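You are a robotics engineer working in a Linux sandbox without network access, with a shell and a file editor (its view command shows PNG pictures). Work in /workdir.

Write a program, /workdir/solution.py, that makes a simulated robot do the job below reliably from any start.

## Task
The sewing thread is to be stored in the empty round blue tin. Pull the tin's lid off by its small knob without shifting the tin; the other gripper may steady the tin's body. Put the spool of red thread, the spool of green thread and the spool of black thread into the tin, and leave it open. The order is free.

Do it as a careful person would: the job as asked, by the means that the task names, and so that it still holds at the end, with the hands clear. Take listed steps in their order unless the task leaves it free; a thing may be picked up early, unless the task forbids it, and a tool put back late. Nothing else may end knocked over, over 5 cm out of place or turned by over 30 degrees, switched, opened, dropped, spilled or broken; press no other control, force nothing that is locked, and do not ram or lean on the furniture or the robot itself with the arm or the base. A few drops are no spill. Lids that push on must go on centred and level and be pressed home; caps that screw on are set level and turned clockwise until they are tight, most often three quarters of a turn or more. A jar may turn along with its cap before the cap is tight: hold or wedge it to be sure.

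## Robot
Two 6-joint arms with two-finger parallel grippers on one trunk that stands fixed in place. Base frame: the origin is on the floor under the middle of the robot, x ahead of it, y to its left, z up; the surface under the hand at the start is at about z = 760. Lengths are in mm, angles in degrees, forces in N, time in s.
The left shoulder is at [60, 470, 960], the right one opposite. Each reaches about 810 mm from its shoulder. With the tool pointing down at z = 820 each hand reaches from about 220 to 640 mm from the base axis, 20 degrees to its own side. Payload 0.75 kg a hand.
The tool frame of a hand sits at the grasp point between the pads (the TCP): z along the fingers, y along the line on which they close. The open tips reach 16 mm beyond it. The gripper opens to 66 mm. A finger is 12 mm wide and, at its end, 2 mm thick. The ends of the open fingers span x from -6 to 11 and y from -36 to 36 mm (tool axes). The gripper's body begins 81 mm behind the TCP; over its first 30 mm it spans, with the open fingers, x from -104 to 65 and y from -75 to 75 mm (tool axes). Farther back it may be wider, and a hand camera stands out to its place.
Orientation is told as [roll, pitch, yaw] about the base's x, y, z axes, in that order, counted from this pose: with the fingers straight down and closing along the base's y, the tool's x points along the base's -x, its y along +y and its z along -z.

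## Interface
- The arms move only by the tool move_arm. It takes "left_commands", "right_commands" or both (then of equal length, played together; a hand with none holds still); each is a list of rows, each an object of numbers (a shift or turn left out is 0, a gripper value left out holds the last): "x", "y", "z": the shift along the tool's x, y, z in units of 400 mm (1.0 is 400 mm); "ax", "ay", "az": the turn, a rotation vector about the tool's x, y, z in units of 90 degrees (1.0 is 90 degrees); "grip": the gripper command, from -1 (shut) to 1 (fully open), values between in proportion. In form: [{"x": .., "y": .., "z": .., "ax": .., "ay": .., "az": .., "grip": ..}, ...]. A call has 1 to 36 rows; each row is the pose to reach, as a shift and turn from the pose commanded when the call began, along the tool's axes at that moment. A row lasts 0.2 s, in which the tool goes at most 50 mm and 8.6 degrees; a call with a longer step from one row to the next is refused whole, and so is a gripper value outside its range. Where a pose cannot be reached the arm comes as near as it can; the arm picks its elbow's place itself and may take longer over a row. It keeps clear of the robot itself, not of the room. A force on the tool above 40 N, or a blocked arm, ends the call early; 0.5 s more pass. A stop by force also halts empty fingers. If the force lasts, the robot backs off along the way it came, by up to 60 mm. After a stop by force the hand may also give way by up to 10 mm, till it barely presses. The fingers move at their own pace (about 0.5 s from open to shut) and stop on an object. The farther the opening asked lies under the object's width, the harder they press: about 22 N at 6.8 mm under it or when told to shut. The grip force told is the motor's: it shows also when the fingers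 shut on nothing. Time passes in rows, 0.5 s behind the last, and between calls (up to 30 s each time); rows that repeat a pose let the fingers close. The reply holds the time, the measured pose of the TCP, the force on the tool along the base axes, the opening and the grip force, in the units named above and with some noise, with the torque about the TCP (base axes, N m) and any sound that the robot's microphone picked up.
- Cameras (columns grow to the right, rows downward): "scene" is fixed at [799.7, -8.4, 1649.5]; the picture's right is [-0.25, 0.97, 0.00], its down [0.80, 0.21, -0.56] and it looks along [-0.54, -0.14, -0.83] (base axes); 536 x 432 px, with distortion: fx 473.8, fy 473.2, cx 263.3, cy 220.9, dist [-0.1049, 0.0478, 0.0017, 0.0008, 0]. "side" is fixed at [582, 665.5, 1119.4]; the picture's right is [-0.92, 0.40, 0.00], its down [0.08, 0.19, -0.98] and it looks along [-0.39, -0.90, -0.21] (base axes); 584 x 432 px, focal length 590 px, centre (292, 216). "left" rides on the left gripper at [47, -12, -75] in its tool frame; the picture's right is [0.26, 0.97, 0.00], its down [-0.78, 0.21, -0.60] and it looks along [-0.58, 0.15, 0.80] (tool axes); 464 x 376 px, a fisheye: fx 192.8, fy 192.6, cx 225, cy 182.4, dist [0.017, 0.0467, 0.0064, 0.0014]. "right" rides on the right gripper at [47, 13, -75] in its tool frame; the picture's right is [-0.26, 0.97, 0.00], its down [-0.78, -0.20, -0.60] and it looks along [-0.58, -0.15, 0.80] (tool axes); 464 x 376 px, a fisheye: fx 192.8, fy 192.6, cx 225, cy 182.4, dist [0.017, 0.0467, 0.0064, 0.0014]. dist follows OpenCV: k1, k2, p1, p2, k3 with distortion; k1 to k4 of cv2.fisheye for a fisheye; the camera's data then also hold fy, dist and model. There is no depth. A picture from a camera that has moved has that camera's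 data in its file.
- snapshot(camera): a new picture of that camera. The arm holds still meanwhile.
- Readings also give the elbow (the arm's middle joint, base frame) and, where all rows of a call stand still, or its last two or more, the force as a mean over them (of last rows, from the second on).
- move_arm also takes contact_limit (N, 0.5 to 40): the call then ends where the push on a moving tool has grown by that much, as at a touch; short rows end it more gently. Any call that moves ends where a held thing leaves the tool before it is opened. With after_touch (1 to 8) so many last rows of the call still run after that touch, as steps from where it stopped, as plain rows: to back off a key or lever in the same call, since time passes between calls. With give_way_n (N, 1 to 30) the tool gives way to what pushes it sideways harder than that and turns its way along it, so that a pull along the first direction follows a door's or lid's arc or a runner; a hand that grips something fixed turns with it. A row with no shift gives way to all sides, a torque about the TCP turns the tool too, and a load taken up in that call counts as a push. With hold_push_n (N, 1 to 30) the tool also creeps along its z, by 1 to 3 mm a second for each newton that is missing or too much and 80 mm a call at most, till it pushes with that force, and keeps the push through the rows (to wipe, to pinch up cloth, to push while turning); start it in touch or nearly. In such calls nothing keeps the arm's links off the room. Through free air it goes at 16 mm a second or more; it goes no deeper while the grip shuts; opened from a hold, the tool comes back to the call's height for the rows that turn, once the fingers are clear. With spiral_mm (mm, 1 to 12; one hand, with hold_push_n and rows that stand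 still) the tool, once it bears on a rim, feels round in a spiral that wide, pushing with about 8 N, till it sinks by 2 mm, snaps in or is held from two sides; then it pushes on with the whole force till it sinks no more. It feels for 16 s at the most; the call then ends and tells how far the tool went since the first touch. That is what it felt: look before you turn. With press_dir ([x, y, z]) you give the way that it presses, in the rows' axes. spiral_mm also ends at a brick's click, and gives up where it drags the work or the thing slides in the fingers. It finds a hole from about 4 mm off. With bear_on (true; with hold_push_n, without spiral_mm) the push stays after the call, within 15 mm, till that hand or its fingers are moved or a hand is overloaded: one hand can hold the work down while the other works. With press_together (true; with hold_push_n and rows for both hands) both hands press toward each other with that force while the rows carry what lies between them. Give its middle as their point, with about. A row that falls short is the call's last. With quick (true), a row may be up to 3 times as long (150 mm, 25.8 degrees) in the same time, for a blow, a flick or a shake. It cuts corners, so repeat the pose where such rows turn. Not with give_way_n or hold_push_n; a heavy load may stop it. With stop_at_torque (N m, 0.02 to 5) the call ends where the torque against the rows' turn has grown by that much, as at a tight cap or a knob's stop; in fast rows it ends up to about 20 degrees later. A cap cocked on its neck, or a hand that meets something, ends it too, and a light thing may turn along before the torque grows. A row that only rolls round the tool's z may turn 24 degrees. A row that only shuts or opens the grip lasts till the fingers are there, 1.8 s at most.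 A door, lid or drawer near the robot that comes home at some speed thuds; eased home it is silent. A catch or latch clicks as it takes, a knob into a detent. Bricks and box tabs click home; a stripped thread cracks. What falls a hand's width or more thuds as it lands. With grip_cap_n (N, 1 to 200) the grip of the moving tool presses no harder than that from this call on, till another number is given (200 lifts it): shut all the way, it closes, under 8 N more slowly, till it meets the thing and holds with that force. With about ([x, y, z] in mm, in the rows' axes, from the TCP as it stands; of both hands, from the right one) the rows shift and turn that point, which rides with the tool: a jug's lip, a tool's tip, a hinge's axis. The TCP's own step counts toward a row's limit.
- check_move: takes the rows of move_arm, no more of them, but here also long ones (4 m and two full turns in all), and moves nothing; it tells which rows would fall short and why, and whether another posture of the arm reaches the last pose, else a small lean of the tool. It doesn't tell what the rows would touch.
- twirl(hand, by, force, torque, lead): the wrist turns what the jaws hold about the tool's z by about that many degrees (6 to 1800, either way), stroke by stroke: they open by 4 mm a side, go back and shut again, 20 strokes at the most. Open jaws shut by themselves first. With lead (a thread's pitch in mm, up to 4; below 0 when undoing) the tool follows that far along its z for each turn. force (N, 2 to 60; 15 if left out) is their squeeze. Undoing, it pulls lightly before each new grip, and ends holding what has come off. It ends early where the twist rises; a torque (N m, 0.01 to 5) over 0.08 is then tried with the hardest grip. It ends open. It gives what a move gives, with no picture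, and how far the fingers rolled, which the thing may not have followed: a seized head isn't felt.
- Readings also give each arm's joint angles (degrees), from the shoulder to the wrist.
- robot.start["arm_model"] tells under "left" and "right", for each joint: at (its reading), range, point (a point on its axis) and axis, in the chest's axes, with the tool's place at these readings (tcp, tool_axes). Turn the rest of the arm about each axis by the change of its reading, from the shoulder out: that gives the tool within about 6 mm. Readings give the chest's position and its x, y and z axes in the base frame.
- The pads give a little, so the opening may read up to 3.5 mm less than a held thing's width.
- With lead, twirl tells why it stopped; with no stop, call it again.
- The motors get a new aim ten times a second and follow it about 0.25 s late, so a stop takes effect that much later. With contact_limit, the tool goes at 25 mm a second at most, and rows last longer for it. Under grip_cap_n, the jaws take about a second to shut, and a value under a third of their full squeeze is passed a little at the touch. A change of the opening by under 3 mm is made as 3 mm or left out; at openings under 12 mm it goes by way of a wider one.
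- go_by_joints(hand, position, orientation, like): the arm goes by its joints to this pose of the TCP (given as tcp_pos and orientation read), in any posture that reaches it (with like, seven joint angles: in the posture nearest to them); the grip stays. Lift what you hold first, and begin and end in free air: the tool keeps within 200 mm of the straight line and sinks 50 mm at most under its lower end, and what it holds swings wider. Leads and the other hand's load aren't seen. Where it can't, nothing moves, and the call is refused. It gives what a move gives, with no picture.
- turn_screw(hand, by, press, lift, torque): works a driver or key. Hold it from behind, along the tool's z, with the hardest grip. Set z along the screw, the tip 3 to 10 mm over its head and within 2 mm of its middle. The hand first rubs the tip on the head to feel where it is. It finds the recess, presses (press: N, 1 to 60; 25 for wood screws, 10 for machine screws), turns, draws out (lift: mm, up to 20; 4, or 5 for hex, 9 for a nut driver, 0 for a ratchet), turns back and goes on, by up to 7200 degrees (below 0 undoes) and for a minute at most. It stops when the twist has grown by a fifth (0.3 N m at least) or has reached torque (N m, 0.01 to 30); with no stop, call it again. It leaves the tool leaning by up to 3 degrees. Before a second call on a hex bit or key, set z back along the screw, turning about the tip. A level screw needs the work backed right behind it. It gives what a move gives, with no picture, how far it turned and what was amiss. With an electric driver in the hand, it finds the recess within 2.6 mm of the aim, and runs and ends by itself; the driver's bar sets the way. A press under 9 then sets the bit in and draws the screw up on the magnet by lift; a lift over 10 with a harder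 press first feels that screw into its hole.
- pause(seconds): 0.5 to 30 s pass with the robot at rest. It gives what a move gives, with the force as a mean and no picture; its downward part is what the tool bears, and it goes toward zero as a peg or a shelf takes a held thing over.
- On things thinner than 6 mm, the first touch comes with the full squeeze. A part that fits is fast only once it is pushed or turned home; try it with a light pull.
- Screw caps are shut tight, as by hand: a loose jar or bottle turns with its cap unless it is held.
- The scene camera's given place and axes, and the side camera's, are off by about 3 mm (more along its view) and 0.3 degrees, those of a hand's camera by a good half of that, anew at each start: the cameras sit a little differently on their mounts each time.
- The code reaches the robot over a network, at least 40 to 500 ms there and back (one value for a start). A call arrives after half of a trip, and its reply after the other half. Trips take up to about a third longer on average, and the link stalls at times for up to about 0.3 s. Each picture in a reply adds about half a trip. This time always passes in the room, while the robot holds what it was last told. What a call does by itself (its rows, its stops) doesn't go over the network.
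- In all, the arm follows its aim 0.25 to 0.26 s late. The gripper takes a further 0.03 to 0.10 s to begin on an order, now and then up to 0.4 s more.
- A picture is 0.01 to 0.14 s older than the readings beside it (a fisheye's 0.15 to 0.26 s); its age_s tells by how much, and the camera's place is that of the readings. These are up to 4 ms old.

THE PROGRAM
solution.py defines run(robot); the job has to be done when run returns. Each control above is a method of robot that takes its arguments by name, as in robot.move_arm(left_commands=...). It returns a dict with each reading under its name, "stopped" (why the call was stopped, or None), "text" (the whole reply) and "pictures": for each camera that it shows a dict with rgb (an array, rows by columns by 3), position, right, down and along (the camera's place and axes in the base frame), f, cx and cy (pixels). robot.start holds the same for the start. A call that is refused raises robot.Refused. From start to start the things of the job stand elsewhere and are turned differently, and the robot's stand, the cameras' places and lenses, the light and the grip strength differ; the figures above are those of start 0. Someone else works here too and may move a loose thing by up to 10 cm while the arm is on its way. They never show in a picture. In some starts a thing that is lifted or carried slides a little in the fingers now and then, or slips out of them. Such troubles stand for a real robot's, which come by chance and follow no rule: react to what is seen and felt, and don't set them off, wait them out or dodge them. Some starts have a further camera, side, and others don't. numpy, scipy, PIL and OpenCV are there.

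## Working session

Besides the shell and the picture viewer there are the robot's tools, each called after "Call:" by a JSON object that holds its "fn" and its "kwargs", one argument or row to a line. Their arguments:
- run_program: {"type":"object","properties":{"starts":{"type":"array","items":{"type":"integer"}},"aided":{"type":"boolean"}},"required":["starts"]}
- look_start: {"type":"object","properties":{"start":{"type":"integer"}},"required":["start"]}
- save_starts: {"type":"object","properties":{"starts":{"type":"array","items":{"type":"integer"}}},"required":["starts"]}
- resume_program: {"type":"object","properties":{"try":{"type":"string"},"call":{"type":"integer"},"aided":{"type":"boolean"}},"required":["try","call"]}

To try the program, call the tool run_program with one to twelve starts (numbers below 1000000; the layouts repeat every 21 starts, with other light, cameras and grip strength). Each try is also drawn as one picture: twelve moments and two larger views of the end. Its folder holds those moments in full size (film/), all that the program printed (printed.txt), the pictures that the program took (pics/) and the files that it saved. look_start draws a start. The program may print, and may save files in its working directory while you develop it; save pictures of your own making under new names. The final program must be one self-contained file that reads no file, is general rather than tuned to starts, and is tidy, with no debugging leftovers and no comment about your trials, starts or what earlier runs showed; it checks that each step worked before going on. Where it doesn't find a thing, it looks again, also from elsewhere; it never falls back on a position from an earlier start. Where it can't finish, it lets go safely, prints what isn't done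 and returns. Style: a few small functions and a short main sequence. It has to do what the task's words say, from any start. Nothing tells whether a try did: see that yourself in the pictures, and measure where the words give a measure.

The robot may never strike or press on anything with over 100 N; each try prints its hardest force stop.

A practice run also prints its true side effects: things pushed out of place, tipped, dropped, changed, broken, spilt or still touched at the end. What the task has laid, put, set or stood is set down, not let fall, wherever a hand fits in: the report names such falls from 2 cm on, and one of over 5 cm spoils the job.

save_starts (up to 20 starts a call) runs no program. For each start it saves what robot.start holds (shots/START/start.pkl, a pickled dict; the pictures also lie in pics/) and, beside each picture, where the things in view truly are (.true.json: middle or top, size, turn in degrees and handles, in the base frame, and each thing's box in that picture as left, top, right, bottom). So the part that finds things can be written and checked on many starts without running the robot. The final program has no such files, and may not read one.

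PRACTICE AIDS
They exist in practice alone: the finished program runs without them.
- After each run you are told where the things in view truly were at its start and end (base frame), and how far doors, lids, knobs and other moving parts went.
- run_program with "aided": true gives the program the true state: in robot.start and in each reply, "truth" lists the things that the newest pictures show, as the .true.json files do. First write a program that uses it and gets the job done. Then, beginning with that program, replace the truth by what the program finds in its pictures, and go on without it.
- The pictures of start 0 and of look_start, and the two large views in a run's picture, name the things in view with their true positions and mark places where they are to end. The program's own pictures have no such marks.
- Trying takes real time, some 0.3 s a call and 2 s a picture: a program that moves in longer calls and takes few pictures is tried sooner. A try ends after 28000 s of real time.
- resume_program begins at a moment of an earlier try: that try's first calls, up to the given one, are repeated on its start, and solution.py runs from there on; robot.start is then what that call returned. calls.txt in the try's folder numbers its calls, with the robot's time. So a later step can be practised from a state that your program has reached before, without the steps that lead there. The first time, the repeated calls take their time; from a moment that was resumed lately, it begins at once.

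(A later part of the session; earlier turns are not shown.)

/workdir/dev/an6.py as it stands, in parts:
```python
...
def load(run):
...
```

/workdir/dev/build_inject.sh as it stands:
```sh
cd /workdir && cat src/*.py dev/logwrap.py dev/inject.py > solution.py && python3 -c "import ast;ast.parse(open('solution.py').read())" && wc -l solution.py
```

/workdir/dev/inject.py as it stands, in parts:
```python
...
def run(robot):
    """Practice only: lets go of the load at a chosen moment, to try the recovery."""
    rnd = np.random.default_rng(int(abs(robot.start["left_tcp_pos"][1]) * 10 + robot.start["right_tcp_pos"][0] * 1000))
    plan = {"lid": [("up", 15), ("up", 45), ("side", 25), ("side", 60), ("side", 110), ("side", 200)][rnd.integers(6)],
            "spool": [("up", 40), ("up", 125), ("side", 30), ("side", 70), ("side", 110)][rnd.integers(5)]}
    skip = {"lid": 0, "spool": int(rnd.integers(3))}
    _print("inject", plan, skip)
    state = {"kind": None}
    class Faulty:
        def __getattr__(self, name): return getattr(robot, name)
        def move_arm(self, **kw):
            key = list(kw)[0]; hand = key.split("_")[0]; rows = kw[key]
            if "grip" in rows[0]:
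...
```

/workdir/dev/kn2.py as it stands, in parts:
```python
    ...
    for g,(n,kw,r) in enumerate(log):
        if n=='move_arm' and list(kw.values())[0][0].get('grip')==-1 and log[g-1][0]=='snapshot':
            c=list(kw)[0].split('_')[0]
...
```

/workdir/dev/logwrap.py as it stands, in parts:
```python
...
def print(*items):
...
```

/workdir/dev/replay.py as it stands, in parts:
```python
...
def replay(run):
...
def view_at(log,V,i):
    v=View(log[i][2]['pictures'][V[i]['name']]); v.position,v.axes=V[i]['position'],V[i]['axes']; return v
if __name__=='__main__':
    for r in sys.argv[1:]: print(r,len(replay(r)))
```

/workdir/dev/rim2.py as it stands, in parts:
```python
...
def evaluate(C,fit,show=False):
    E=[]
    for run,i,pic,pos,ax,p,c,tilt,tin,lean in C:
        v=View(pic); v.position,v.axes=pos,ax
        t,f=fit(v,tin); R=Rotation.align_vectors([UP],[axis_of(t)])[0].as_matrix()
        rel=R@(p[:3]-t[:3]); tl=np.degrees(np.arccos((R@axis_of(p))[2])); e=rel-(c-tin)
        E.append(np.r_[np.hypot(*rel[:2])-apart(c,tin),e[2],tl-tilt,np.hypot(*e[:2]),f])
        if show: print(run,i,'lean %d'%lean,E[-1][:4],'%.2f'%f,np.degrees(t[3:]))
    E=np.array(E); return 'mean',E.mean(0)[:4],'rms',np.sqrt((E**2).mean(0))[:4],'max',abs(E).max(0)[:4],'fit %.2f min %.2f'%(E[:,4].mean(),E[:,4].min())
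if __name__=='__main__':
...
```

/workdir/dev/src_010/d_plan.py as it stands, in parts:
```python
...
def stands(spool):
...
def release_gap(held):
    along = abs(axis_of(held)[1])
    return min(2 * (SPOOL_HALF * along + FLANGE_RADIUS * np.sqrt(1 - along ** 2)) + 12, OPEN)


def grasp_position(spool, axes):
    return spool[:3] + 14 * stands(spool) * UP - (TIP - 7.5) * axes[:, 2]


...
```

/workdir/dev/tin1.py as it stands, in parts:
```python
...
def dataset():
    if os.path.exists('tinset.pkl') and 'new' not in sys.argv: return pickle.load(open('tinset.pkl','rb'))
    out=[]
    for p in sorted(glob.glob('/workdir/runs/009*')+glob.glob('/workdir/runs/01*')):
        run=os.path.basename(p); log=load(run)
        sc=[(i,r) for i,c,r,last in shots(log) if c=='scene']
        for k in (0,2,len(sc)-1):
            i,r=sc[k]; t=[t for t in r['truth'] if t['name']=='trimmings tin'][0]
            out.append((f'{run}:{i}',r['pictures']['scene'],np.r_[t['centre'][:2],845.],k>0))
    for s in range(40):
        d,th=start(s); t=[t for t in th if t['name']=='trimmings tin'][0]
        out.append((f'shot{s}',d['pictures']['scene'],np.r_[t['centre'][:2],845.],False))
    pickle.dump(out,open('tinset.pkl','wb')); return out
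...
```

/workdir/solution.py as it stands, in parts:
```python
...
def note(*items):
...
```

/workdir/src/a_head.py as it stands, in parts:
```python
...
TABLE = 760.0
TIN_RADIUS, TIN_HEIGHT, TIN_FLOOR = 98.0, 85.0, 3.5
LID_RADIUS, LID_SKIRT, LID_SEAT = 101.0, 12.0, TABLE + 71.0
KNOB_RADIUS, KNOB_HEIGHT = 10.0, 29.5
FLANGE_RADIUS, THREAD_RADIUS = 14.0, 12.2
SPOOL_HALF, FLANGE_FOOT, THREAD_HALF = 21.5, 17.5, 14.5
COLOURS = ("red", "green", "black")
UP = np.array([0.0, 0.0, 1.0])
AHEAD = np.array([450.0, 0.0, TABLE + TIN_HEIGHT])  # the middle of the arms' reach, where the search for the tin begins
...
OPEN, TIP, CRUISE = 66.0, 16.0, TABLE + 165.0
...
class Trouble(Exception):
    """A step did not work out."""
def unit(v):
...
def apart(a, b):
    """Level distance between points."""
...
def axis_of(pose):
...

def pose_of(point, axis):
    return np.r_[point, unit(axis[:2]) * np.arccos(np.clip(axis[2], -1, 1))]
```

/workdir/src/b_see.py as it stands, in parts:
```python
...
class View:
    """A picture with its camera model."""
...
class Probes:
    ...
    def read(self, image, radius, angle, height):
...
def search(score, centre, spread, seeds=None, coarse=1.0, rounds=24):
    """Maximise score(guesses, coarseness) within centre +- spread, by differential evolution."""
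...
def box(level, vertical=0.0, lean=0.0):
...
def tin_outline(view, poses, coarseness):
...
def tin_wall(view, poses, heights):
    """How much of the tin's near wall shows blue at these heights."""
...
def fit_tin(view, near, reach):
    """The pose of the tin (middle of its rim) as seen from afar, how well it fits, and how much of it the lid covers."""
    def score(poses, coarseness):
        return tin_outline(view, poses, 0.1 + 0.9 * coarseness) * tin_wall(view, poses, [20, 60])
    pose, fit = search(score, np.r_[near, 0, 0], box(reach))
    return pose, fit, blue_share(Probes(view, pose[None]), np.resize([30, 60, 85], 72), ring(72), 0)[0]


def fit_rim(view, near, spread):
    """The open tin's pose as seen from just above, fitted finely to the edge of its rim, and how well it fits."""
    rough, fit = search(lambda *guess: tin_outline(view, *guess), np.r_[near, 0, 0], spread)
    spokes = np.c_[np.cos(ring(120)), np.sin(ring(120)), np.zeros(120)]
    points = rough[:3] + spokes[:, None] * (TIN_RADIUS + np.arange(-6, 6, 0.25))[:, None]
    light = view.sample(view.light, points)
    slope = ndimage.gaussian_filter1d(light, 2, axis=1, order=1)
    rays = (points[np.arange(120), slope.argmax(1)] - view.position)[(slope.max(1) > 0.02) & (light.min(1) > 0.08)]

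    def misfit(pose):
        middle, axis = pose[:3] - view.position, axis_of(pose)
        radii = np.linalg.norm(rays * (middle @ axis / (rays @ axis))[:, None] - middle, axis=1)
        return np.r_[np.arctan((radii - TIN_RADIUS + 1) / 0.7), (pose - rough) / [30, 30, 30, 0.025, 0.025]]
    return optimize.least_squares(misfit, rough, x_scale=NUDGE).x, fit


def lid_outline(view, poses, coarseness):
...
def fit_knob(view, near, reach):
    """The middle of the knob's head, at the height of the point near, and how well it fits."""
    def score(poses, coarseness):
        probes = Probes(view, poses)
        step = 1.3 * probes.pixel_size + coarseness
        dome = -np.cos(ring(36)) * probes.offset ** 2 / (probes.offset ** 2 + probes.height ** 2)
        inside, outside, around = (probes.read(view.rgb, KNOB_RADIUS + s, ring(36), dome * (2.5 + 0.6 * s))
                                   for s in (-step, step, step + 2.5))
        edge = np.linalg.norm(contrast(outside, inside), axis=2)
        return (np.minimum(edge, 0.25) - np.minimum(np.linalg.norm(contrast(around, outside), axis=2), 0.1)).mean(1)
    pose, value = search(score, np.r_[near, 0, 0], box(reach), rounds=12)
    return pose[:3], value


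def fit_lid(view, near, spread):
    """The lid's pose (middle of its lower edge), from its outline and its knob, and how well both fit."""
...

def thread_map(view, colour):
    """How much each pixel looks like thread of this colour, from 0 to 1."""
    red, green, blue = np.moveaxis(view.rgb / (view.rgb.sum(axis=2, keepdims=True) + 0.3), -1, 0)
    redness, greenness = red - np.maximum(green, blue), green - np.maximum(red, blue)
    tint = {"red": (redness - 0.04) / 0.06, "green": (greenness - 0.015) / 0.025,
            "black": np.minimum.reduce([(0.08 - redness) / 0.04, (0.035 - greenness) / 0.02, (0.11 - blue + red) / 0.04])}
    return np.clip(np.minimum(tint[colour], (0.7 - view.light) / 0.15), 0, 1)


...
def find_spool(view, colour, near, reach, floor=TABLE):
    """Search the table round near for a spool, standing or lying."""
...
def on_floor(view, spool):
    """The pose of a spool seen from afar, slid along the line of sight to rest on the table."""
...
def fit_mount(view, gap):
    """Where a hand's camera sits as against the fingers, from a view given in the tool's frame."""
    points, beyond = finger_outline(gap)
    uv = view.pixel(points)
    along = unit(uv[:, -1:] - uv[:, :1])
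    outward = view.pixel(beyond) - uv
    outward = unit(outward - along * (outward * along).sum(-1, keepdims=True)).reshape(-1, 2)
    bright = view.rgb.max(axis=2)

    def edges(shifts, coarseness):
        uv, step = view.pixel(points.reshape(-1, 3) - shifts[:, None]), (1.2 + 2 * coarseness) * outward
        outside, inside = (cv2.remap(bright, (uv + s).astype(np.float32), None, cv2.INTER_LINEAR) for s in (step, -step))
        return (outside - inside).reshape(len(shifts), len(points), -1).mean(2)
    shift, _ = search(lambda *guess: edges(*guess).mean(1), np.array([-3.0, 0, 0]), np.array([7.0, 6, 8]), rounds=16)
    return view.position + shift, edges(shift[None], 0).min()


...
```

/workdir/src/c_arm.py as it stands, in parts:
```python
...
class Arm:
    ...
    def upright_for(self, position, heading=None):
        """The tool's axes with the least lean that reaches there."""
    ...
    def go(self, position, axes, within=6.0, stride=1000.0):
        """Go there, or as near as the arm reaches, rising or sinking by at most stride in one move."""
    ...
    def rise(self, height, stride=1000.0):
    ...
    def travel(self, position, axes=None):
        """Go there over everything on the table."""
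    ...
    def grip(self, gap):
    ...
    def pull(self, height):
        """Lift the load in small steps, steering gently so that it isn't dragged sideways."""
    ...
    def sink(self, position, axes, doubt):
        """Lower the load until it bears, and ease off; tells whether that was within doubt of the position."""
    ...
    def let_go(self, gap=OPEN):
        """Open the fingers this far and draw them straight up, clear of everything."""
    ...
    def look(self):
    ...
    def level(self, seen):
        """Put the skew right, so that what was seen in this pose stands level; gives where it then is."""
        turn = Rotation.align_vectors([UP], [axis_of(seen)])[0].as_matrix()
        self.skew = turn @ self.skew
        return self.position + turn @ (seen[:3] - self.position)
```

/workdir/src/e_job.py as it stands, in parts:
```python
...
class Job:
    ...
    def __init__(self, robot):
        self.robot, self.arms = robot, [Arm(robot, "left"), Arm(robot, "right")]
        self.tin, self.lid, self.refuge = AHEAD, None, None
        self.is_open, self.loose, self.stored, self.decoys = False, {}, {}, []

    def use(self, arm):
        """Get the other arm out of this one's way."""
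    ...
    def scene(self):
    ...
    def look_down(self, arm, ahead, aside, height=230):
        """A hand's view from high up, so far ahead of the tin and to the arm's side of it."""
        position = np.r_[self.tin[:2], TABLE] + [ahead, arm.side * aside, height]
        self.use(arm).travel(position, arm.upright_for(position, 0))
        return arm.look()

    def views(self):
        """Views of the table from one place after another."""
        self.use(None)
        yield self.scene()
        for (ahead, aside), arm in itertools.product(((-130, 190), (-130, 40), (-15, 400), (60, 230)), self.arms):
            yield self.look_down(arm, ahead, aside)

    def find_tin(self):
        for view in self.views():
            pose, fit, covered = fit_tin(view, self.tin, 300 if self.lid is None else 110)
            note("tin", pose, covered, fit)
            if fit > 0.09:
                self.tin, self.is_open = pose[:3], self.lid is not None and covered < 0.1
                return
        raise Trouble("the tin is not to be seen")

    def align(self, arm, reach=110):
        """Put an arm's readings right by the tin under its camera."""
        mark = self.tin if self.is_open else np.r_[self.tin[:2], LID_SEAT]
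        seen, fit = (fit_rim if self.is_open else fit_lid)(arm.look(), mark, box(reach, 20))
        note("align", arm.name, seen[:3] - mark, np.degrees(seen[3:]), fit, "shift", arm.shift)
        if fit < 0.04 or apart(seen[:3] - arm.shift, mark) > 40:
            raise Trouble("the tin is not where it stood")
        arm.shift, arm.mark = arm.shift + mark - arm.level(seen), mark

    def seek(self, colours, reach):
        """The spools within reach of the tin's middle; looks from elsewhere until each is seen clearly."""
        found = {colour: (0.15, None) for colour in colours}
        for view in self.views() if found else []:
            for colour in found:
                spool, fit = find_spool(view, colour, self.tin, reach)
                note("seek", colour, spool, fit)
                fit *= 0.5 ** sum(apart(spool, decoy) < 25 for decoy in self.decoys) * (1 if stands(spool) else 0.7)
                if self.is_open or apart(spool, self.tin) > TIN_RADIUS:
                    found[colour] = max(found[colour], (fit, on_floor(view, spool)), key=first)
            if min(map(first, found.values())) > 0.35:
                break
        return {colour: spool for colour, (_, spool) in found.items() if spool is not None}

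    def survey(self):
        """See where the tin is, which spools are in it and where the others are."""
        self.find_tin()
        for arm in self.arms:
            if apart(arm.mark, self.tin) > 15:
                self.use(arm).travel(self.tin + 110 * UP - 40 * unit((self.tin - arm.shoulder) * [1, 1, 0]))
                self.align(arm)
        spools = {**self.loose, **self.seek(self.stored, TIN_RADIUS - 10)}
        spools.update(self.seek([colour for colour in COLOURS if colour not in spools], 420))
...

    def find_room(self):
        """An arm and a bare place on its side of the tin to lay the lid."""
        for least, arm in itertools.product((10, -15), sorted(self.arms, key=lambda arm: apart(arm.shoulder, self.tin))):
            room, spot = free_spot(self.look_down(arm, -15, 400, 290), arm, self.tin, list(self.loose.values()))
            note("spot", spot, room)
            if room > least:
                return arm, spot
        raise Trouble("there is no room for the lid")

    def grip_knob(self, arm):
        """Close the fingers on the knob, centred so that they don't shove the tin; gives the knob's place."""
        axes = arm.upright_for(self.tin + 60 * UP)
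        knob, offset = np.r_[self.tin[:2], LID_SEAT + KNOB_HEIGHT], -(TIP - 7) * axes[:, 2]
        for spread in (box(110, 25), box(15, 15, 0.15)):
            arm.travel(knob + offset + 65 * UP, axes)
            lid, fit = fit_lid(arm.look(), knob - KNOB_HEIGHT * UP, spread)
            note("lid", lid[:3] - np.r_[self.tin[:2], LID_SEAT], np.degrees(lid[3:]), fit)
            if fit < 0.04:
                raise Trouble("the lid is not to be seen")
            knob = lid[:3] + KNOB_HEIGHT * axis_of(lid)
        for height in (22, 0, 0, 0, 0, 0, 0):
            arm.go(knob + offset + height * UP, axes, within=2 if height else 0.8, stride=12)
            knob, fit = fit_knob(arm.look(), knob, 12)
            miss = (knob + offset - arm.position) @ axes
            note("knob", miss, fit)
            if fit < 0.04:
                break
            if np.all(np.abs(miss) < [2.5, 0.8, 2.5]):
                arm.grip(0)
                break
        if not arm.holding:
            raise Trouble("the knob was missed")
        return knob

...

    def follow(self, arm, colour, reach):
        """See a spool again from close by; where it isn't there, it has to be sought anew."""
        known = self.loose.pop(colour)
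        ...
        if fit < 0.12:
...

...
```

View /workdir/dev/t.png

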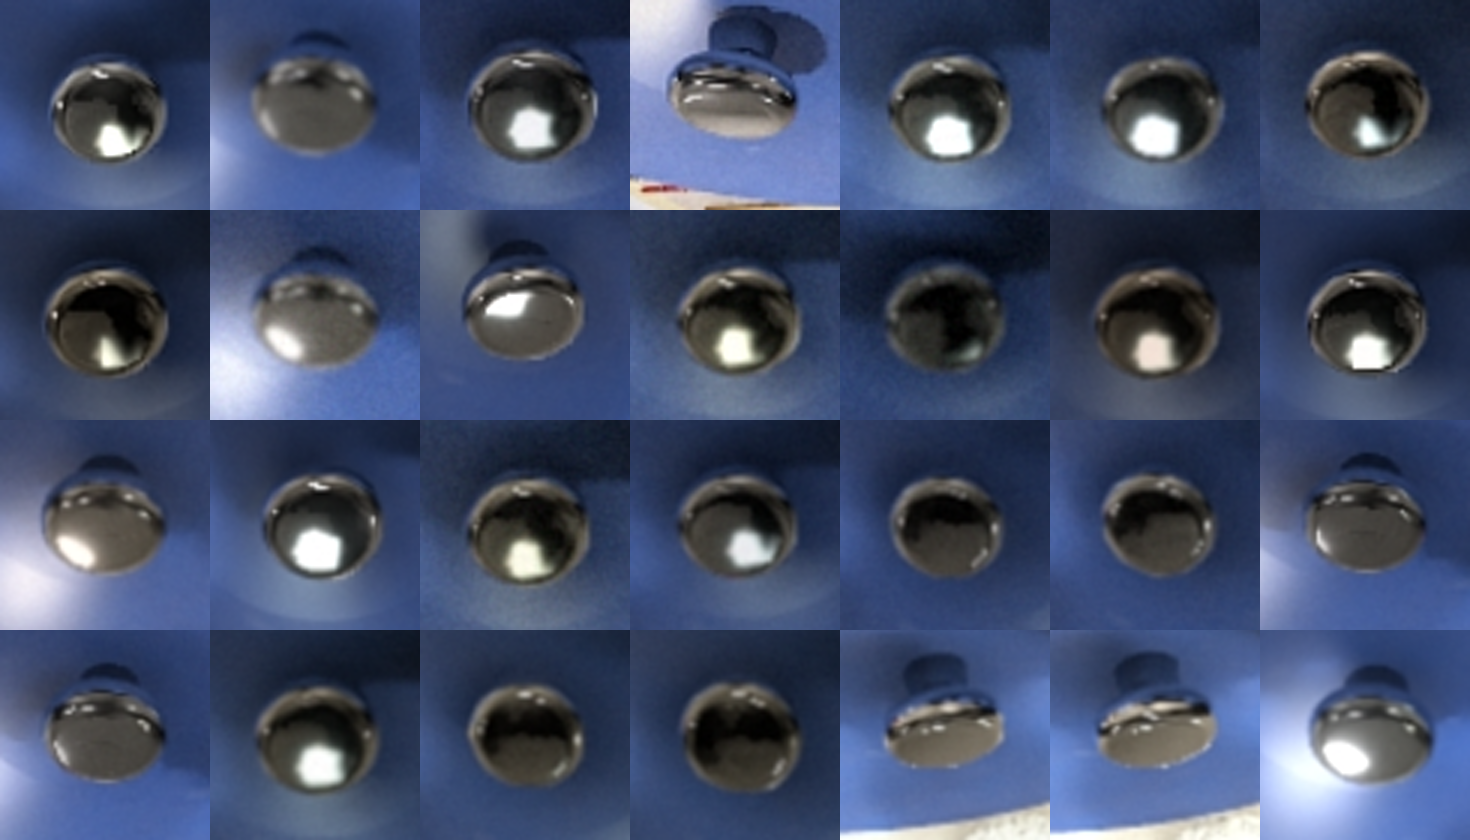

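```bash
cd /workdir/dev; cat replay.py | head -40; cat > lid2.py <<'E'
from replay import *
def truth_lid(log,i):
    for j in range(i,-1,-1):
        t=[t for t in log[j][2].get('truth',[]) if t['name']=='lid' and t['size'][0]>150]
        if t: return t[0]
cases=[('011_start33',[43,159,161,164,167,170,173,176,179,182]),('011_start53',[45,47]),('011_start42',[59,61,64,67,70,134]),('011_start45',[39,41,71,73]),('011_start44',[]),('010_start26',[285]),('010_start30',[260]),('010_start31',[238])]
if __name__=='__main__':
  for run,idx in cases:
    log=load(run); V=replay(run)
    for i in idx:
        if log[i][0]!='snapshot': continue
        c=log[i][1]['camera']; v=View(log[i][2]['pictures'][c]) if c=='scene' else view_at(log,V,i)
        t=truth_lid(log,i); tin=[x for x in log[0][2]['truth'] if x['name']=='trimmings tin'][0]['centre']
        side=1 if run[-2:] in('53','31') else -1
        t0=time.time(); lid,fit=fit_lid(v,np.r_[tin[0],tin[1]+side*220,805],np.array([120,300,45,.6,.6]))
        print(run,i,c,'knob err',lid[:3]+KNOB_HEIGHT*axis_of(lid)-t['handles'][0],'lean',np.degrees(lid[3:]),'true',t['tilt'],'fit %.2f'%fit,'%.1fs'%(time.time()-t0))
E
python3 lid2.py
```

```text
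# replays a run's own solution against its log and gathers the corrected hand views
from an6 import *
import types,os
def replay(run):
    cache=f'/workdir/runs/{run}/views.pkl'
    if os.path.exists(cache): return pickle.load(open(cache,'rb'))
    log=load(run); src=open(f'/workdir/runs/{run}/solution.py').read().split('\nNOTES = []')[0]
    G={'note':lambda *a:None,'print':lambda *a:None}; exec(src,G); pos=[0]; out={}
    class R:
        start=log[0][2]; Refused=type('Refused',(Exception,),{})
        def __getattr__(s,n):
            def call(**kw):
                pos[0]+=1; assert log[pos[0]][0]==n,(pos,n); return log[pos[0]][2]
            return call
    view=G['Arm'].view
    def spy(a):
        v=view(a); out[pos[0]]=dict(name=a.name,position=v.position,axes=v.axes,tcp=a.position,tool=a.axes,shift=a.shift.copy(),skew=a.skew.copy(),holding=a.holding); return v
    G['Arm'].view=spy
    try: G['run'](R())
    except (IndexError,AssertionError) as e: print('replay ended',e)
    pickle.dump(out,open(cache,'wb')); return out
def view_at(log,V,i):
    v=View(log[i][2]['pictures'][V[i]['name']]); v.position,v.axes=V[i]['position'],V[i]['axes']; return v
if __name__=='__main__':
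    for r in sys.argv[1:]: print(r,len(replay(r)))
011_start33 43 scene knob err [-8.8 -7.3 -8.7] lean [ -0.8 -27.6] true 27 fit 0.17 0.3s
011_start33 159 scene knob err [-6.1 -6.1 -1.8] lean [ -1.2 -28. ] true 27 fit 0.17 0.3s
011_start33 161 left knob err [-23.  167.7 -31.3] lean [-45.8  23.2] true 27 fit 0.03 0.3s
011_start33 164 right knob err [-7.   2.7 -2.4] lean [ -3.6 -25. ] true 27 fit 0.11 0.3s
011_start33 167 left knob err [ 34.6  -3.2 -64. ] lean [-40.7 -19.5] true 27 fit 0.05 0.3s
011_start33 170 right knob err [-2.7  0.5  1.4] lean [ -3.9 -22.2] true 27 fit 0.09 0.3s
011_start33 173 left knob err [ 51.4 193.1 -58.7] lean [13.2  1.4] true 27 fit 0.03 0.3s
011_start33 176 right knob err [-14.6   4.1  11.4] lean [  0.5 -27. ] true 27 fit 0.11 0.3s
011_start33 179 left knob err [108.4 167.1 -64.8] lean [45.8 27.6] true 27 fit 0.03 0.3s
011_start33 182 right knob err [-12.4   3.1 -21.2] lean [ -0.9 -18.8] true 27 fit 0.03 0.3s
011_start53 45 scene knob err [  -5.4 -155.5  -31.5] lean [ 21.1 -22.9] true 29 fit 0.01 0.3s
011_start53 47 left knob err [-1.1 -7.3 -2. ] lean [-2.7 28.8] true 29 fit 0.09 0.3s
011_start42 59 scene knob err [ 17.6  51.3 -46.4] lean [-25.4 -11.5] true 9 fit 0.02 0.4s
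011_start42 61 left knob err [-48.5  43.2 -38.7] lean [-43.8  22.9] true 9 fit 0.08 0.3s
011_start42 64 right knob err [-35.3  10.  -39.1] lean [-28.4 -40.2] true 9 fit 0.08 0.4s
011_start42 67 left knob err [ -5.5   8.7 -11.2] lean [  1.5 -10.9] true 9 fit 0.13 0.4s
011_start42 70 right knob err [-14.9  19.9 -29.4] lean [ -8.  -21.9] true 9 fit 0.07 0.4s
011_start42 134 left knob err [-50.4 450.8  -2.4] lean [ 39.8 -21.1] true 180 fit 0.04 0.4s
011_start45 39 scene knob err [11.2  1.  -4.6] lean [  1.  -16.1] true 9 fit 0.05 0.3s
011_start45 41 right knob err [ 15.1  28.7 -22.5] lean [ -8.  -13.3] true 9 fit 0.07 0.3s
011_start45 71 scene knob err [ 1.1  0.6 -9. ] lean [ -0.3 -22.3] true 10 fit 0.06 0.3s
011_start45 73 right knob err [10.4 20.2 -4.6] lean [-2.7 -9. ] true 10 fit 0.05 0.4s
010_start26 285 scene knob err [ 32.4 508.9  -2.4] lean [-23.1 -25.1] true 0 fit 0.03 0.4s
010_start30 260 scene knob err [ 6.5 -3.5  3.4] lean [-0.1 -0.7] true 0 fit 0.13 0.4s
010_start31 238 scene knob err [ 5.4 -3.3 10.4] lean [-0.5  0.5] true 0 fit 0.15 0.4s
```

```bash
cd /workdir; python3 - <<'E'
def sub(f,a,b):
    s=open(f).read(); assert a in s,(f,a); open(f,'w').write(s.replace(a,b))
def between(f,a,b,new):
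    s=open(f).read(); i=s.index(a); j=s.index(b,i); open(f,'w').write(s[:i]+new+s[j:])
f='src/a_head.py'
sub(f,'''def pose_of(point, axis):
    return np.r_[point, unit(axis[:2]) * np.arccos(np.clip(axis[2], -1, 1))]
''','''def pose_of(point, axis=UP):
    return np.r_[point, unit(axis[:2]) * np.arccos(np.clip(axis[2], -1, 1))]


def along(pose, distance):
    """The pose shifted along its own axis."""
    return np.concatenate([pose[..., :3] + distance * axis_of(pose), pose[..., 3:]], axis=-1)


def tilt_of(pose):
    """The turn that takes the vertical to the pose's axis."""
    return Rotation.from_rotvec([-pose[4], pose[3], 0]).as_matrix()
''')
f='src/b_see.py'
sub(f,'''    pose, fit = search(score, np.r_[near, 0, 0], box(reach))''','''    pose, fit = search(score, pose_of(near), box(reach))''')
sub(f,'''tin_outline(view, *guess), np.r_[near, 0, 0], spread)''','''tin_outline(view, *guess), near, spread)''')
sub(f,'''    """The middle of the knob's head, at the height of the point near, and how well it fits."""''','''    """The pose of the knob's head, at the height and lean of near, and how well it fits."""''')
between(f,'    pose, value = search(score, np.r_[near, 0, 0], box(reach), rounds=12)','def thread_map(','''    return search(score, near, box(reach), rounds=12)


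def fit_lid(view, near, spread):
    """The lid's pose (middle of its lower edge), from its outline and its knob, and how well both fit."""
    rough, _ = search(lambda *guess: lid_outline(view, *guess), near, spread)
    knob, knob_fit = fit_knob(view, along(rough, KNOB_HEIGHT), 22)

    def poses(guesses):
        return along(np.c_[knob[:3] + guesses[:, :1] * unit(knob[:3] - view.position), guesses[:, 1:]], -KNOB_HEIGHT)
    best, fit = search(lambda guesses, coarseness: lid_outline(view, poses(guesses), coarseness),
                       np.r_[0, rough[3:]], np.array([25, 0.2, 0.2]), coarse=0.3)
    return poses(best[None])[0], min(fit, knob_fit)


''')
sub(f,'''    along = unit(uv[:, -1:] - uv[:, :1])''','''    lengthwise = unit(uv[:, -1:] - uv[:, :1])''')
sub(f,'outward - along * (outward * along)','outward - lengthwise * (outward * lengthwise)')
sub('src/d_plan.py','''    along = abs(axis_of(held)[1])
    return min(2 * (SPOOL_HALF * along + FLANGE_RADIUS * np.sqrt(1 - along ** 2)) + 12, OPEN)''','''    endwise = abs(axis_of(held)[1])
    return min(2 * (SPOOL_HALF * endwise + FLANGE_RADIUS * np.sqrt(1 - endwise ** 2)) + 12, OPEN)''')
sub('src/c_arm.py','''        turn = Rotation.align_vectors([UP], [axis_of(seen)])[0].as_matrix()
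''','''        turn = tilt_of(seen).T
''')
f='src/e_job.py'
sub(f,'''        self.tin, self.lid, self.refuge = AHEAD, None, None
''','''        self.tin = self.lid = self.spot = self.refuge = None
''')
sub(f,'''        position = np.r_[self.tin[:2], TABLE] + [ahead''','''        position = np.r_[(AHEAD if self.tin is None else self.tin)[:2], TABLE] + [ahead''')
sub(f,'((-130, 190), (-130, 40), (-15, 400), (60, 230))','((-130, 40), (-130, 190), (-15, 400), (60, 230))')
between(f,'    def find_tin(','    def find_room(','''    def find_tin(self):
        """See where the tin stands; tells whether the lid covers any of it."""
        for view in self.views():
            pose, fit, covered = fit_tin(view, *((AHEAD, 300) if self.tin is None else (self.tin, 110)))
            note("tin", pose, covered, fit)
            if fit > 0.1:
                if self.tin is None or apart(pose, self.tin) > 20:
                    self.tin = pose[:3]
                return covered > 0.1
        raise Trouble("the tin is not to be seen")

    def find_lid(self, covered):
        """The lid's pose while it lies on the tin or leans on something, and None once it is out of the way."""
        for view in self.views() if self.spot is not None else []:
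            lid, fit = fit_lid(view, pose_of((self.tin + self.spot) / 2), np.array([130, 300, 45, 0.6, 0.6]))
            note("stray", lid, fit)
            if fit > 0.085:
                return lid if covered or lid[2] > TABLE + 18 else None
        return pose_of(np.r_[self.tin[:2], LID_SEAT]) if covered or self.spot is None else None

    def align(self, arm, reach=110):
        """Put an arm's readings right by the tin under its camera."""
        fit_mark, mark = (fit_rim, self.tin) if self.is_open else (fit_lid, np.r_[self.tin[:2], LID_SEAT])
        seen, fit = fit_mark(arm.look(), pose_of(mark), box(reach, 20))
        note("align", arm.name, seen[:3] - mark, np.degrees(seen[3:]), fit, "shift", arm.shift)
        if fit < 0.04 or apart(seen[:3] - arm.shift, mark) > 45:
            raise Trouble("the tin is not where it stood")
        arm.shift, arm.mark = arm.shift + mark - arm.level(seen), mark

    def seek(self, colours, reach, known):
        """The spools within reach of the tin's middle; looks from elsewhere until each is seen clearly."""
        sightings, found = {colour: [] for colour in COLOURS if colour in colours}, {}
        for view in self.views() if colours else []:
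            found, clear = {}, 0
            for colour, seen in sightings.items():
                spool, fit = find_spool(view, colour, self.tin, reach)
                note("seek", colour, spool, fit)
                fit *= 0.5 ** sum(apart(spool, decoy) < 25 for decoy in self.decoys) * (1 if stands(spool) else 0.7)
                if fit > 0.15 and (self.is_open or apart(spool, self.tin) > TIN_RADIUS):
                    seen.append((fit, on_floor(view, spool)))
                others = [*known.values(), *found.values()]
                unclaimed = [(fit, spool) for fit, spool in seen if all(apart(spool, other) > 20 for other in others)]
                if unclaimed:
                    fit, found[colour] = max(unclaimed, key=first)
                    clear += fit > 0.35
            if clear == len(colours):
                break
        return found

    def survey(self):
        """See where the tin and its lid are, which spools are in the tin and where the others are."""
        covered = self.find_tin()
        if covered or not self.is_open:
            self.lid = self.find_lid(covered)
            self.is_open = self.lid is None
        for arm in self.arms if self.is_open or self.spot is None else []:
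            if apart(arm.mark, self.tin) > 1:
                self.use(arm).travel(self.tin + 110 * UP - 40 * unit((self.tin - arm.shoulder) * [1, 1, 0]))
                self.align(arm)
        spools = dict(self.loose)
        for colour, spool in self.seek(self.stored, TIN_RADIUS - 10, spools).items():
            spools[colour] = self.stored[colour] if apart(spool, self.stored[colour]) < 20 else spool
        spools.update(self.seek(set(COLOURS) - set(spools), 420, spools))
        self.stored = {colour: spool for colour, spool in spools.items() if apart(spool, self.tin) < TIN_RADIUS}
        self.loose = {colour: spool for colour, spool in spools.items() if colour not in self.stored}

''')
between(f,'    def grip_knob(','    def follow(','''    def grip_knob(self, arm, upright):
        """Close the fingers on the knob, centred so that they don't shove the tin."""
        lid = self.lid
        for spread in (box(110, 25), box(15, 15, 0.15)):
            arm.travel(knob_grasp(along(lid, KNOB_HEIGHT + 65), upright), tilt_of(lid) @ upright)
            lid, fit = fit_lid(arm.look(), lid, spread)
            note("lid", lid[:3] - np.r_[self.tin[:2], LID_SEAT], np.degrees(lid[3:]), fit)
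            if fit < 0.04:
                raise Trouble("the lid is not to be seen")
        knob, axes = along(lid, KNOB_HEIGHT), tilt_of(lid) @ upright
        for height in (22, 0, 0, 0, 0, 0, 0):
            arm.go(knob_grasp(along(knob, height), upright), axes, within=2 if height else 0.8, stride=12)
            knob, fit = fit_knob(arm.look(), knob, 12)
            miss = (knob_grasp(knob, upright) - arm.position) @ axes
            note("knob", miss, fit)
            if fit > 0.04 and np.all(np.abs(miss) < [2.5, 0.8, 2.5]):
                if self.spot is not None:  # a lid that has slipped is taken deeper, as deep as the fingers go
                    arm.sink(arm.position, axes, 4)
                arm.grip(0)
                break
        if not arm.holding:
            raise Trouble("the knob was missed")

    def open_tin(self):
        """Pull the lid straight off and lay it on the table."""
        arm, spot = self.find_room()
        upright = arm.upright_for(self.tin + 60 * UP)
        self.grip_knob(arm, upright)
        self.spot, self.refuge = spot, (arm.position, arm.axes)
        arm.pull(22)
        arm.rise(CRUISE)
        view = self.scene()
        top, foot = (tin_wall(view, pose_of(self.tin)[None], [height])[0] for height in (70, 20))
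        note("foot", top, foot)
        if top - foot > 0.7:
            raise Trouble("the tin came up with its lid")
        goal = knob_grasp(pose_of(spot + KNOB_HEIGHT * UP), upright)
        arm.travel(np.r_[goal[:2], CRUISE], upright)
        if not arm.sink(goal, upright, 12):
            raise Trouble("something is in the lid's way")
        arm.let_go()
        self.is_open = True

    def drums(self):
        """The tops of the tin and of the lid."""
        return [self.tin, self.spot + (LID_SKIRT + 6) * UP]

''')
sub('src/d_plan.py','''def grasp_position(''','''def knob_grasp(knob, upright):
    """The TCP for a knob in this pose, with the tool's axes as they would be on a level lid."""
    return knob[:3] - (TIP - 8) * tilt_of(knob) @ upright[:, 2]


def grasp_position(''')
s=open('dev/inject.py').read()
s=s.replace('("up", 125)','("up", 100)').replace('[("up", 15), ("up", 45), ("side", 25), ("side", 60), ("side", 110), ("side", 200)][rnd.integers(6)]','[("side", 80), ("side", 170), ("side", 25), ("side", 60), ("side", 110), ("side", 200)][rnd.integers(6)]')
open('dev/inject.py','w').write(s)
E
sh dev/build_inject.sh; python3 -m pyflakes solution.py 2>&1 | head; cd dev; python3 - <<'E'
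from ev import *
p=np.array([0,0,0,.3,-.2]); print(tilt_of(p)@UP*100, axis_of(p)*100)
E
```

```text
994 solution.py
python3.13: No module named pyflakes
[ 29.4 -19.6  93.6] [ 29.4 -19.6  93.6]
```

Call:
{"fn": "run_program", "kwargs": {
  "starts": [33,42,53,69,59,58],
  "aided": true
}}

```text
start 33: the program ran to its end; ended at 608 s after 349 calls; force stops 0; side effects: none; picture: runs/014_start33/film.png
truly, at the start (base frame, mm): trimmings tin middle [450.0, -100.0, 802.0], turned 90.0 degrees; thread spool middle [304.0, 151.0, 781.0], turned 106.0 degrees; thread spool middle [463.0, -291.0, 781.0], turned -144.0 degrees; thread spool middle [428.0, -231.0, 781.0], turned -135.0 degrees; lid middle [450.0, -100.0, 848.0], turned 90.0 degrees
truly, at the end (base frame, mm): trimmings tin middle [451.0, -101.0, 802.0], turned 90.0 degrees; thread spool middle [490.0, -49.0, 785.0], turned 95.0 degrees; thread spool middle [472.0, -209.0, 781.0], turned -167.0 degrees; thread spool middle [476.0, -103.0, 778.0], turned -153.0 degrees; lid middle [429.0, -494.0, 777.0], turned 88.0 degrees; glue gun plug middle [430.0, 612.0, 774.0], turned 90.0 degrees; outlet switch middle [350.0, 612.0, 765.0], turned to 12.0 degrees (shut -12.0, open 12.0); bead bowl middle [650.0, -500.0, 783.0], turned 90.0 degrees; lid middle [765.0, -470.0, 844.0], turned 90.0 degrees; ornament stand middle [672.0, -680.0, 864.0], turned 90.0 degrees; bead jar middle [765.0, -470.0, 804.0], turned 90.0 degrees
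truly, parts that move: outlet switch turns from -12 (shut) to 12 (open) degrees: 12 at the start, 12 to 12 on the way, 12 at the end
inject {'lid': ('side', 110), 'spool': ('up', 100)} {'lid': 0, 'spool': 1}
INJECTED lid [  -6. -135.   48.] 0.0
Trouble: the right hand lost its load
Trouble: the green spool is not where it was
Trouble: the black spool is not where it was
INJECTED spool [  0.  -0. 120.] 0.0
Trouble: the right hand lost its load
The three spools are in the open tin.

start 42: the program ran to its end; ended at 997 s after 677 calls; force stops 0; side effects: none; picture: runs/014_start42/film.png
truly, at the start (base frame, mm): trimmings tin middle [450.0, -100.0, 802.0], turned 90.0 degrees; thread spool middle [339.0, 92.0, 781.0], turned -31.0 degrees; thread spool middle [308.0, -123.0, 781.0], turned 179.0 degrees; thread spool middle [503.0, -361.0, 781.0], turned -118.0 degrees; lid middle [450.0, -100.0, 848.0], turned 90.0 degrees
truly, at the end (base frame, mm): trimmings tin middle [461.0, -97.0, 802.0], turned 91.0 degrees; thread spool middle [472.0, -39.0, 785.0], turned -8.0 degrees; thread spool middle [468.0, -127.0, 785.0], turned -90.0 degrees; thread spool middle [420.0, -97.0, 778.0], turned 114.0 degrees; lid middle [413.0, -510.0, 777.0], turned 92.0 degrees; glue gun plug middle [430.0, 612.0, 774.0], turned 90.0 degrees; outlet switch middle [350.0, 612.0, 765.0], turned to 12.0 degrees (shut -12.0, open 12.0); bead bowl middle [650.0, -500.0, 783.0], turned 90.0 degrees; lid middle [765.0, -470.0, 844.0], turned 90.0 degrees; bead jar middle [765.0, -470.0, 804.0], turned 90.0 degrees; ornament stand middle [672.0, -680.0, 864.0], turned 90.0 degrees
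truly, parts that move: outlet switch turns from -12 (shut) to 12 (open) degrees: 12 at the start, 12 to 12 on the way, 12 at the end
inject {'lid': ('side', 25), 'spool': ('up', 100)} {'lid': 0, 'spool': 0}
Trouble: the tin came up with its lid
Trouble: the tin came up with its lid
Trouble: the tin came up with its lid
Trouble: the tin came up with its lid
Trouble: the tin came up with its lid
Trouble: the tin came up with its lid
INJECTED spool [ -9.  24. 117.] 0.0
Trouble: the right hand lost its load
The three spools are in the open tin.

start 53: the program ran to its end; ended at 490 s after 331 calls; force stops 0; side effects: none; picture: runs/014_start53/film.png
truly, at the start (base frame, mm): trimmings tin middle [450.0, 0.0, 802.0], turned 90.0 degrees; thread spool middle [349.0, 179.0, 781.0], turned -161.0 degrees; thread spool middle [323.0, -164.0, 781.0], turned -12.0 degrees; thread spool middle [521.0, -134.0, 781.0], turned -27.0 degrees; lid middle [450.0, 0.0, 848.0], turned 90.0 degrees
truly, at the end (base frame, mm): trimmings tin middle [449.0, -1.0, 802.0], turned 90.0 degrees; thread spool middle [427.0, 30.0, 778.0], turned -83.0 degrees; thread spool middle [423.0, -28.0, 785.0], turned -12.0 degrees; thread spool middle [501.0, 35.0, 785.0], turned -87.0 degrees; lid middle [430.0, 364.0, 777.0], turned 90.0 degrees; glue gun plug middle [430.0, 712.0, 774.0], turned 90.0 degrees; outlet switch middle [350.0, 712.0, 765.0], turned to 12.0 degrees (shut -12.0, open 12.0); bead bowl middle [650.0, -400.0, 783.0], turned 90.0 degrees; ornament stand middle [672.0, -580.0, 864.0], turned 90.0 degrees; lid middle [765.0, -370.0, 844.0], turned 90.0 degrees; yarn ball middle [729.0, 279.0, 806.0], turned 110.0 degrees
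truly, parts that move: outlet switch turns from -12 (shut) to 12 (open) degrees: 12 at the start, 12 to 12 on the way, 12 at the end
inject {'lid': ('side', 110), 'spool': ('up', 100)} {'lid': 0, 'spool': 1}
INJECTED lid [ -6. 137.  48.] 0.0
Trouble: the left hand lost its load
Trouble: the lid is not to be seen
INJECTED spool [  1.  -0. 122.] 0.0
Trouble: the left hand lost its load
The three spools are in the open tin.

start 69: the program ran to its end; ended at 839 s after 511 calls; force stops 3, the hardest at 40 N; side effects: none; picture: runs/014_start69/film.png
truly, at the start (base frame, mm): trimmings tin middle [450.0, -100.0, 802.0], turned 90.0 degrees; thread spool middle [459.0, 93.0, 781.0], turned 179.0 degrees; thread spool middle [309.0, -191.0, 781.0], turned -45.0 degrees; thread spool middle [490.0, -378.0, 781.0], turned 33.0 degrees; lid middle [450.0, -100.0, 848.0], turned 90.0 degrees
truly, at the end (base frame, mm): trimmings tin middle [450.0, -100.0, 802.0], turned 90.0 degrees; thread spool middle [477.0, -44.0, 785.0], turned -177.0 degrees; thread spool middle [480.0, -122.0, 778.0], turned 167.0 degrees; thread spool middle [411.0, -109.0, 785.0], turned 33.0 degrees; lid middle [440.0, -580.0, 777.0], turned 95.0 degrees; glue gun plug middle [430.0, 612.0, 774.0], turned 90.0 degrees; outlet switch middle [350.0, 612.0, 765.0], turned to 12.0 degrees (shut -12.0, open 12.0); bead bowl middle [650.0, -500.0, 783.0], turned 90.0 degrees; lid middle [765.0, -470.0, 844.0], turned 90.0 degrees; ornament stand middle [672.0, -680.0, 864.0], turned 90.0 degrees
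truly, parts that move: outlet switch turns from -12 (shut) to 12 (open) degrees: 12 at the start, 12 to 12 on the way, 12 at the end
inject {'lid': ('side', 80), 'spool': ('up', 100)} {'lid': 0, 'spool': 0}
INJECTED lid [ -3. -85.  47.] 0.0
Trouble: the right hand lost its load
INJECTED spool [ -0.   0. 100.] 0.0
Trouble: the right hand lost its load
stopped: stopped in row 3 (left hand): the force on the tool passed its limit at 40 N (the readings are from after the stop); the commanded pose is now the mea
stopped: stopped in row 3 (left hand): the force on the tool passed its limit at 40 N (the readings are from after the stop); the commanded pose is now the mea
Trouble: the left arm is blocked
stopped: stopped in row 2 (left hand): the force on the tool passed its limit at 40 N (the readings are from after the stop); the commanded pose is now the mea
Trouble: the black spool is not where it was
The three spools are in the open tin.

start 59: the program ran to its end; ended at 543 s after 346 calls; force stops 0; side effects: none; picture: runs/014_start59/film.png
truly, at the start (base frame, mm): trimmings tin middle [450.0, -100.0, 802.0], turned 90.0 degrees; thread spool middle [325.0, 45.0, 781.0], turned 130.0 degrees; thread spool middle [357.0, -314.0, 781.0], turned -44.0 degrees; thread spool middle [468.0, -249.0, 781.0], turned 177.0 degrees; lid middle [450.0, -100.0, 848.0], turned 90.0 degrees; bead bowl middle [650.0, -500.0, 783.0], turned 90.0 degrees
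truly, at the end (base frame, mm): trimmings tin middle [450.0, -101.0, 802.0], turned 90.0 degrees; thread spool middle [477.0, -70.0, 785.0], turned 110.0 degrees; thread spool middle [466.0, -119.0, 778.0], turned -104.0 degrees; thread spool middle [419.0, -99.0, 785.0], turned 87.0 degrees; lid middle [449.0, -551.0, 777.0], turned 87.0 degrees; glue gun plug middle [430.0, 612.0, 774.0], turned 90.0 degrees; outlet switch middle [350.0, 612.0, 765.0], turned to 12.0 degrees (shut -12.0, open 12.0); bead bowl middle [650.0, -500.0, 783.0], turned 90.0 degrees; lid middle [765.0, -470.0, 844.0], turned 90.0 degrees; ornament stand middle [672.0, -680.0, 864.0], turned 90.0 degrees; bead jar middle [765.0, -470.0, 804.0], turned 90.0 degrees
truly, parts that move: outlet switch turns from -12 (shut) to 12 (open) degrees: 12 at the start, 12 to 12 on the way, 12 at the end
inject {'lid': ('side', 200), 'spool': ('side', 110)} {'lid': 0, 'spool': 2}
INJECTED lid [  -0. -218.   57.] 0.0
Trouble: the right hand lost its load
INJECTED spool [ 60. 116. 107.] 0.0
Trouble: the right hand lost its load
The three spools are in the open tin.

start 58: the program ran to its end; ended at 474 s after 317 calls; force stops 0; side effects: none; picture: runs/014_start58/film.png
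truly, at the start (base frame, mm): trimmings tin middle [450.0, 0.0, 802.0], turned 90.0 degrees; thread spool middle [432.0, 155.0, 781.0], turned 61.0 degrees; thread spool middle [389.0, -151.0, 781.0], turned -154.0 degrees; thread spool middle [542.0, -187.0, 781.0], turned 154.0 degrees; lid middle [450.0, 0.0, 848.0], turned 90.0 degrees
truly, at the end (base frame, mm): trimmings tin middle [449.0, 0.0, 802.0], turned 90.0 degrees; thread spool middle [464.0, -49.0, 778.0], turned 118.0 degrees; thread spool middle [432.0, -22.0, 785.0], turned -154.0 degrees; thread spool middle [483.0, 51.0, 785.0], turned 180.0 degrees; lid middle [501.0, -448.0, 777.0], turned 101.0 degrees; glue gun plug middle [430.0, 712.0, 774.0], turned 90.0 degrees; outlet switch middle [350.0, 712.0, 765.0], turned to 12.0 degrees (shut -12.0, open 12.0); bead bowl middle [650.0, -400.0, 783.0], turned 90.0 degrees; ornament stand middle [672.0, -580.0, 864.0], turned 90.0 degrees; lid middle [765.0, -370.0, 844.0], turned 90.0 degrees
truly, parts that move: outlet switch turns from -12 (shut) to 12 (open) degrees: 12 at the start, 12 to 12 on the way, 12 at the end
inject {'lid': ('side', 170), 'spool': ('up', 100)} {'lid': 0, 'spool': 1}
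INJECTED lid [ -12. -186.   48.] 0.0
Trouble: the right hand lost its load
INJECTED spool [  0.   0. 121.] 0.0
Trouble: the left hand lost its load
The three spools are in the open tin.
```

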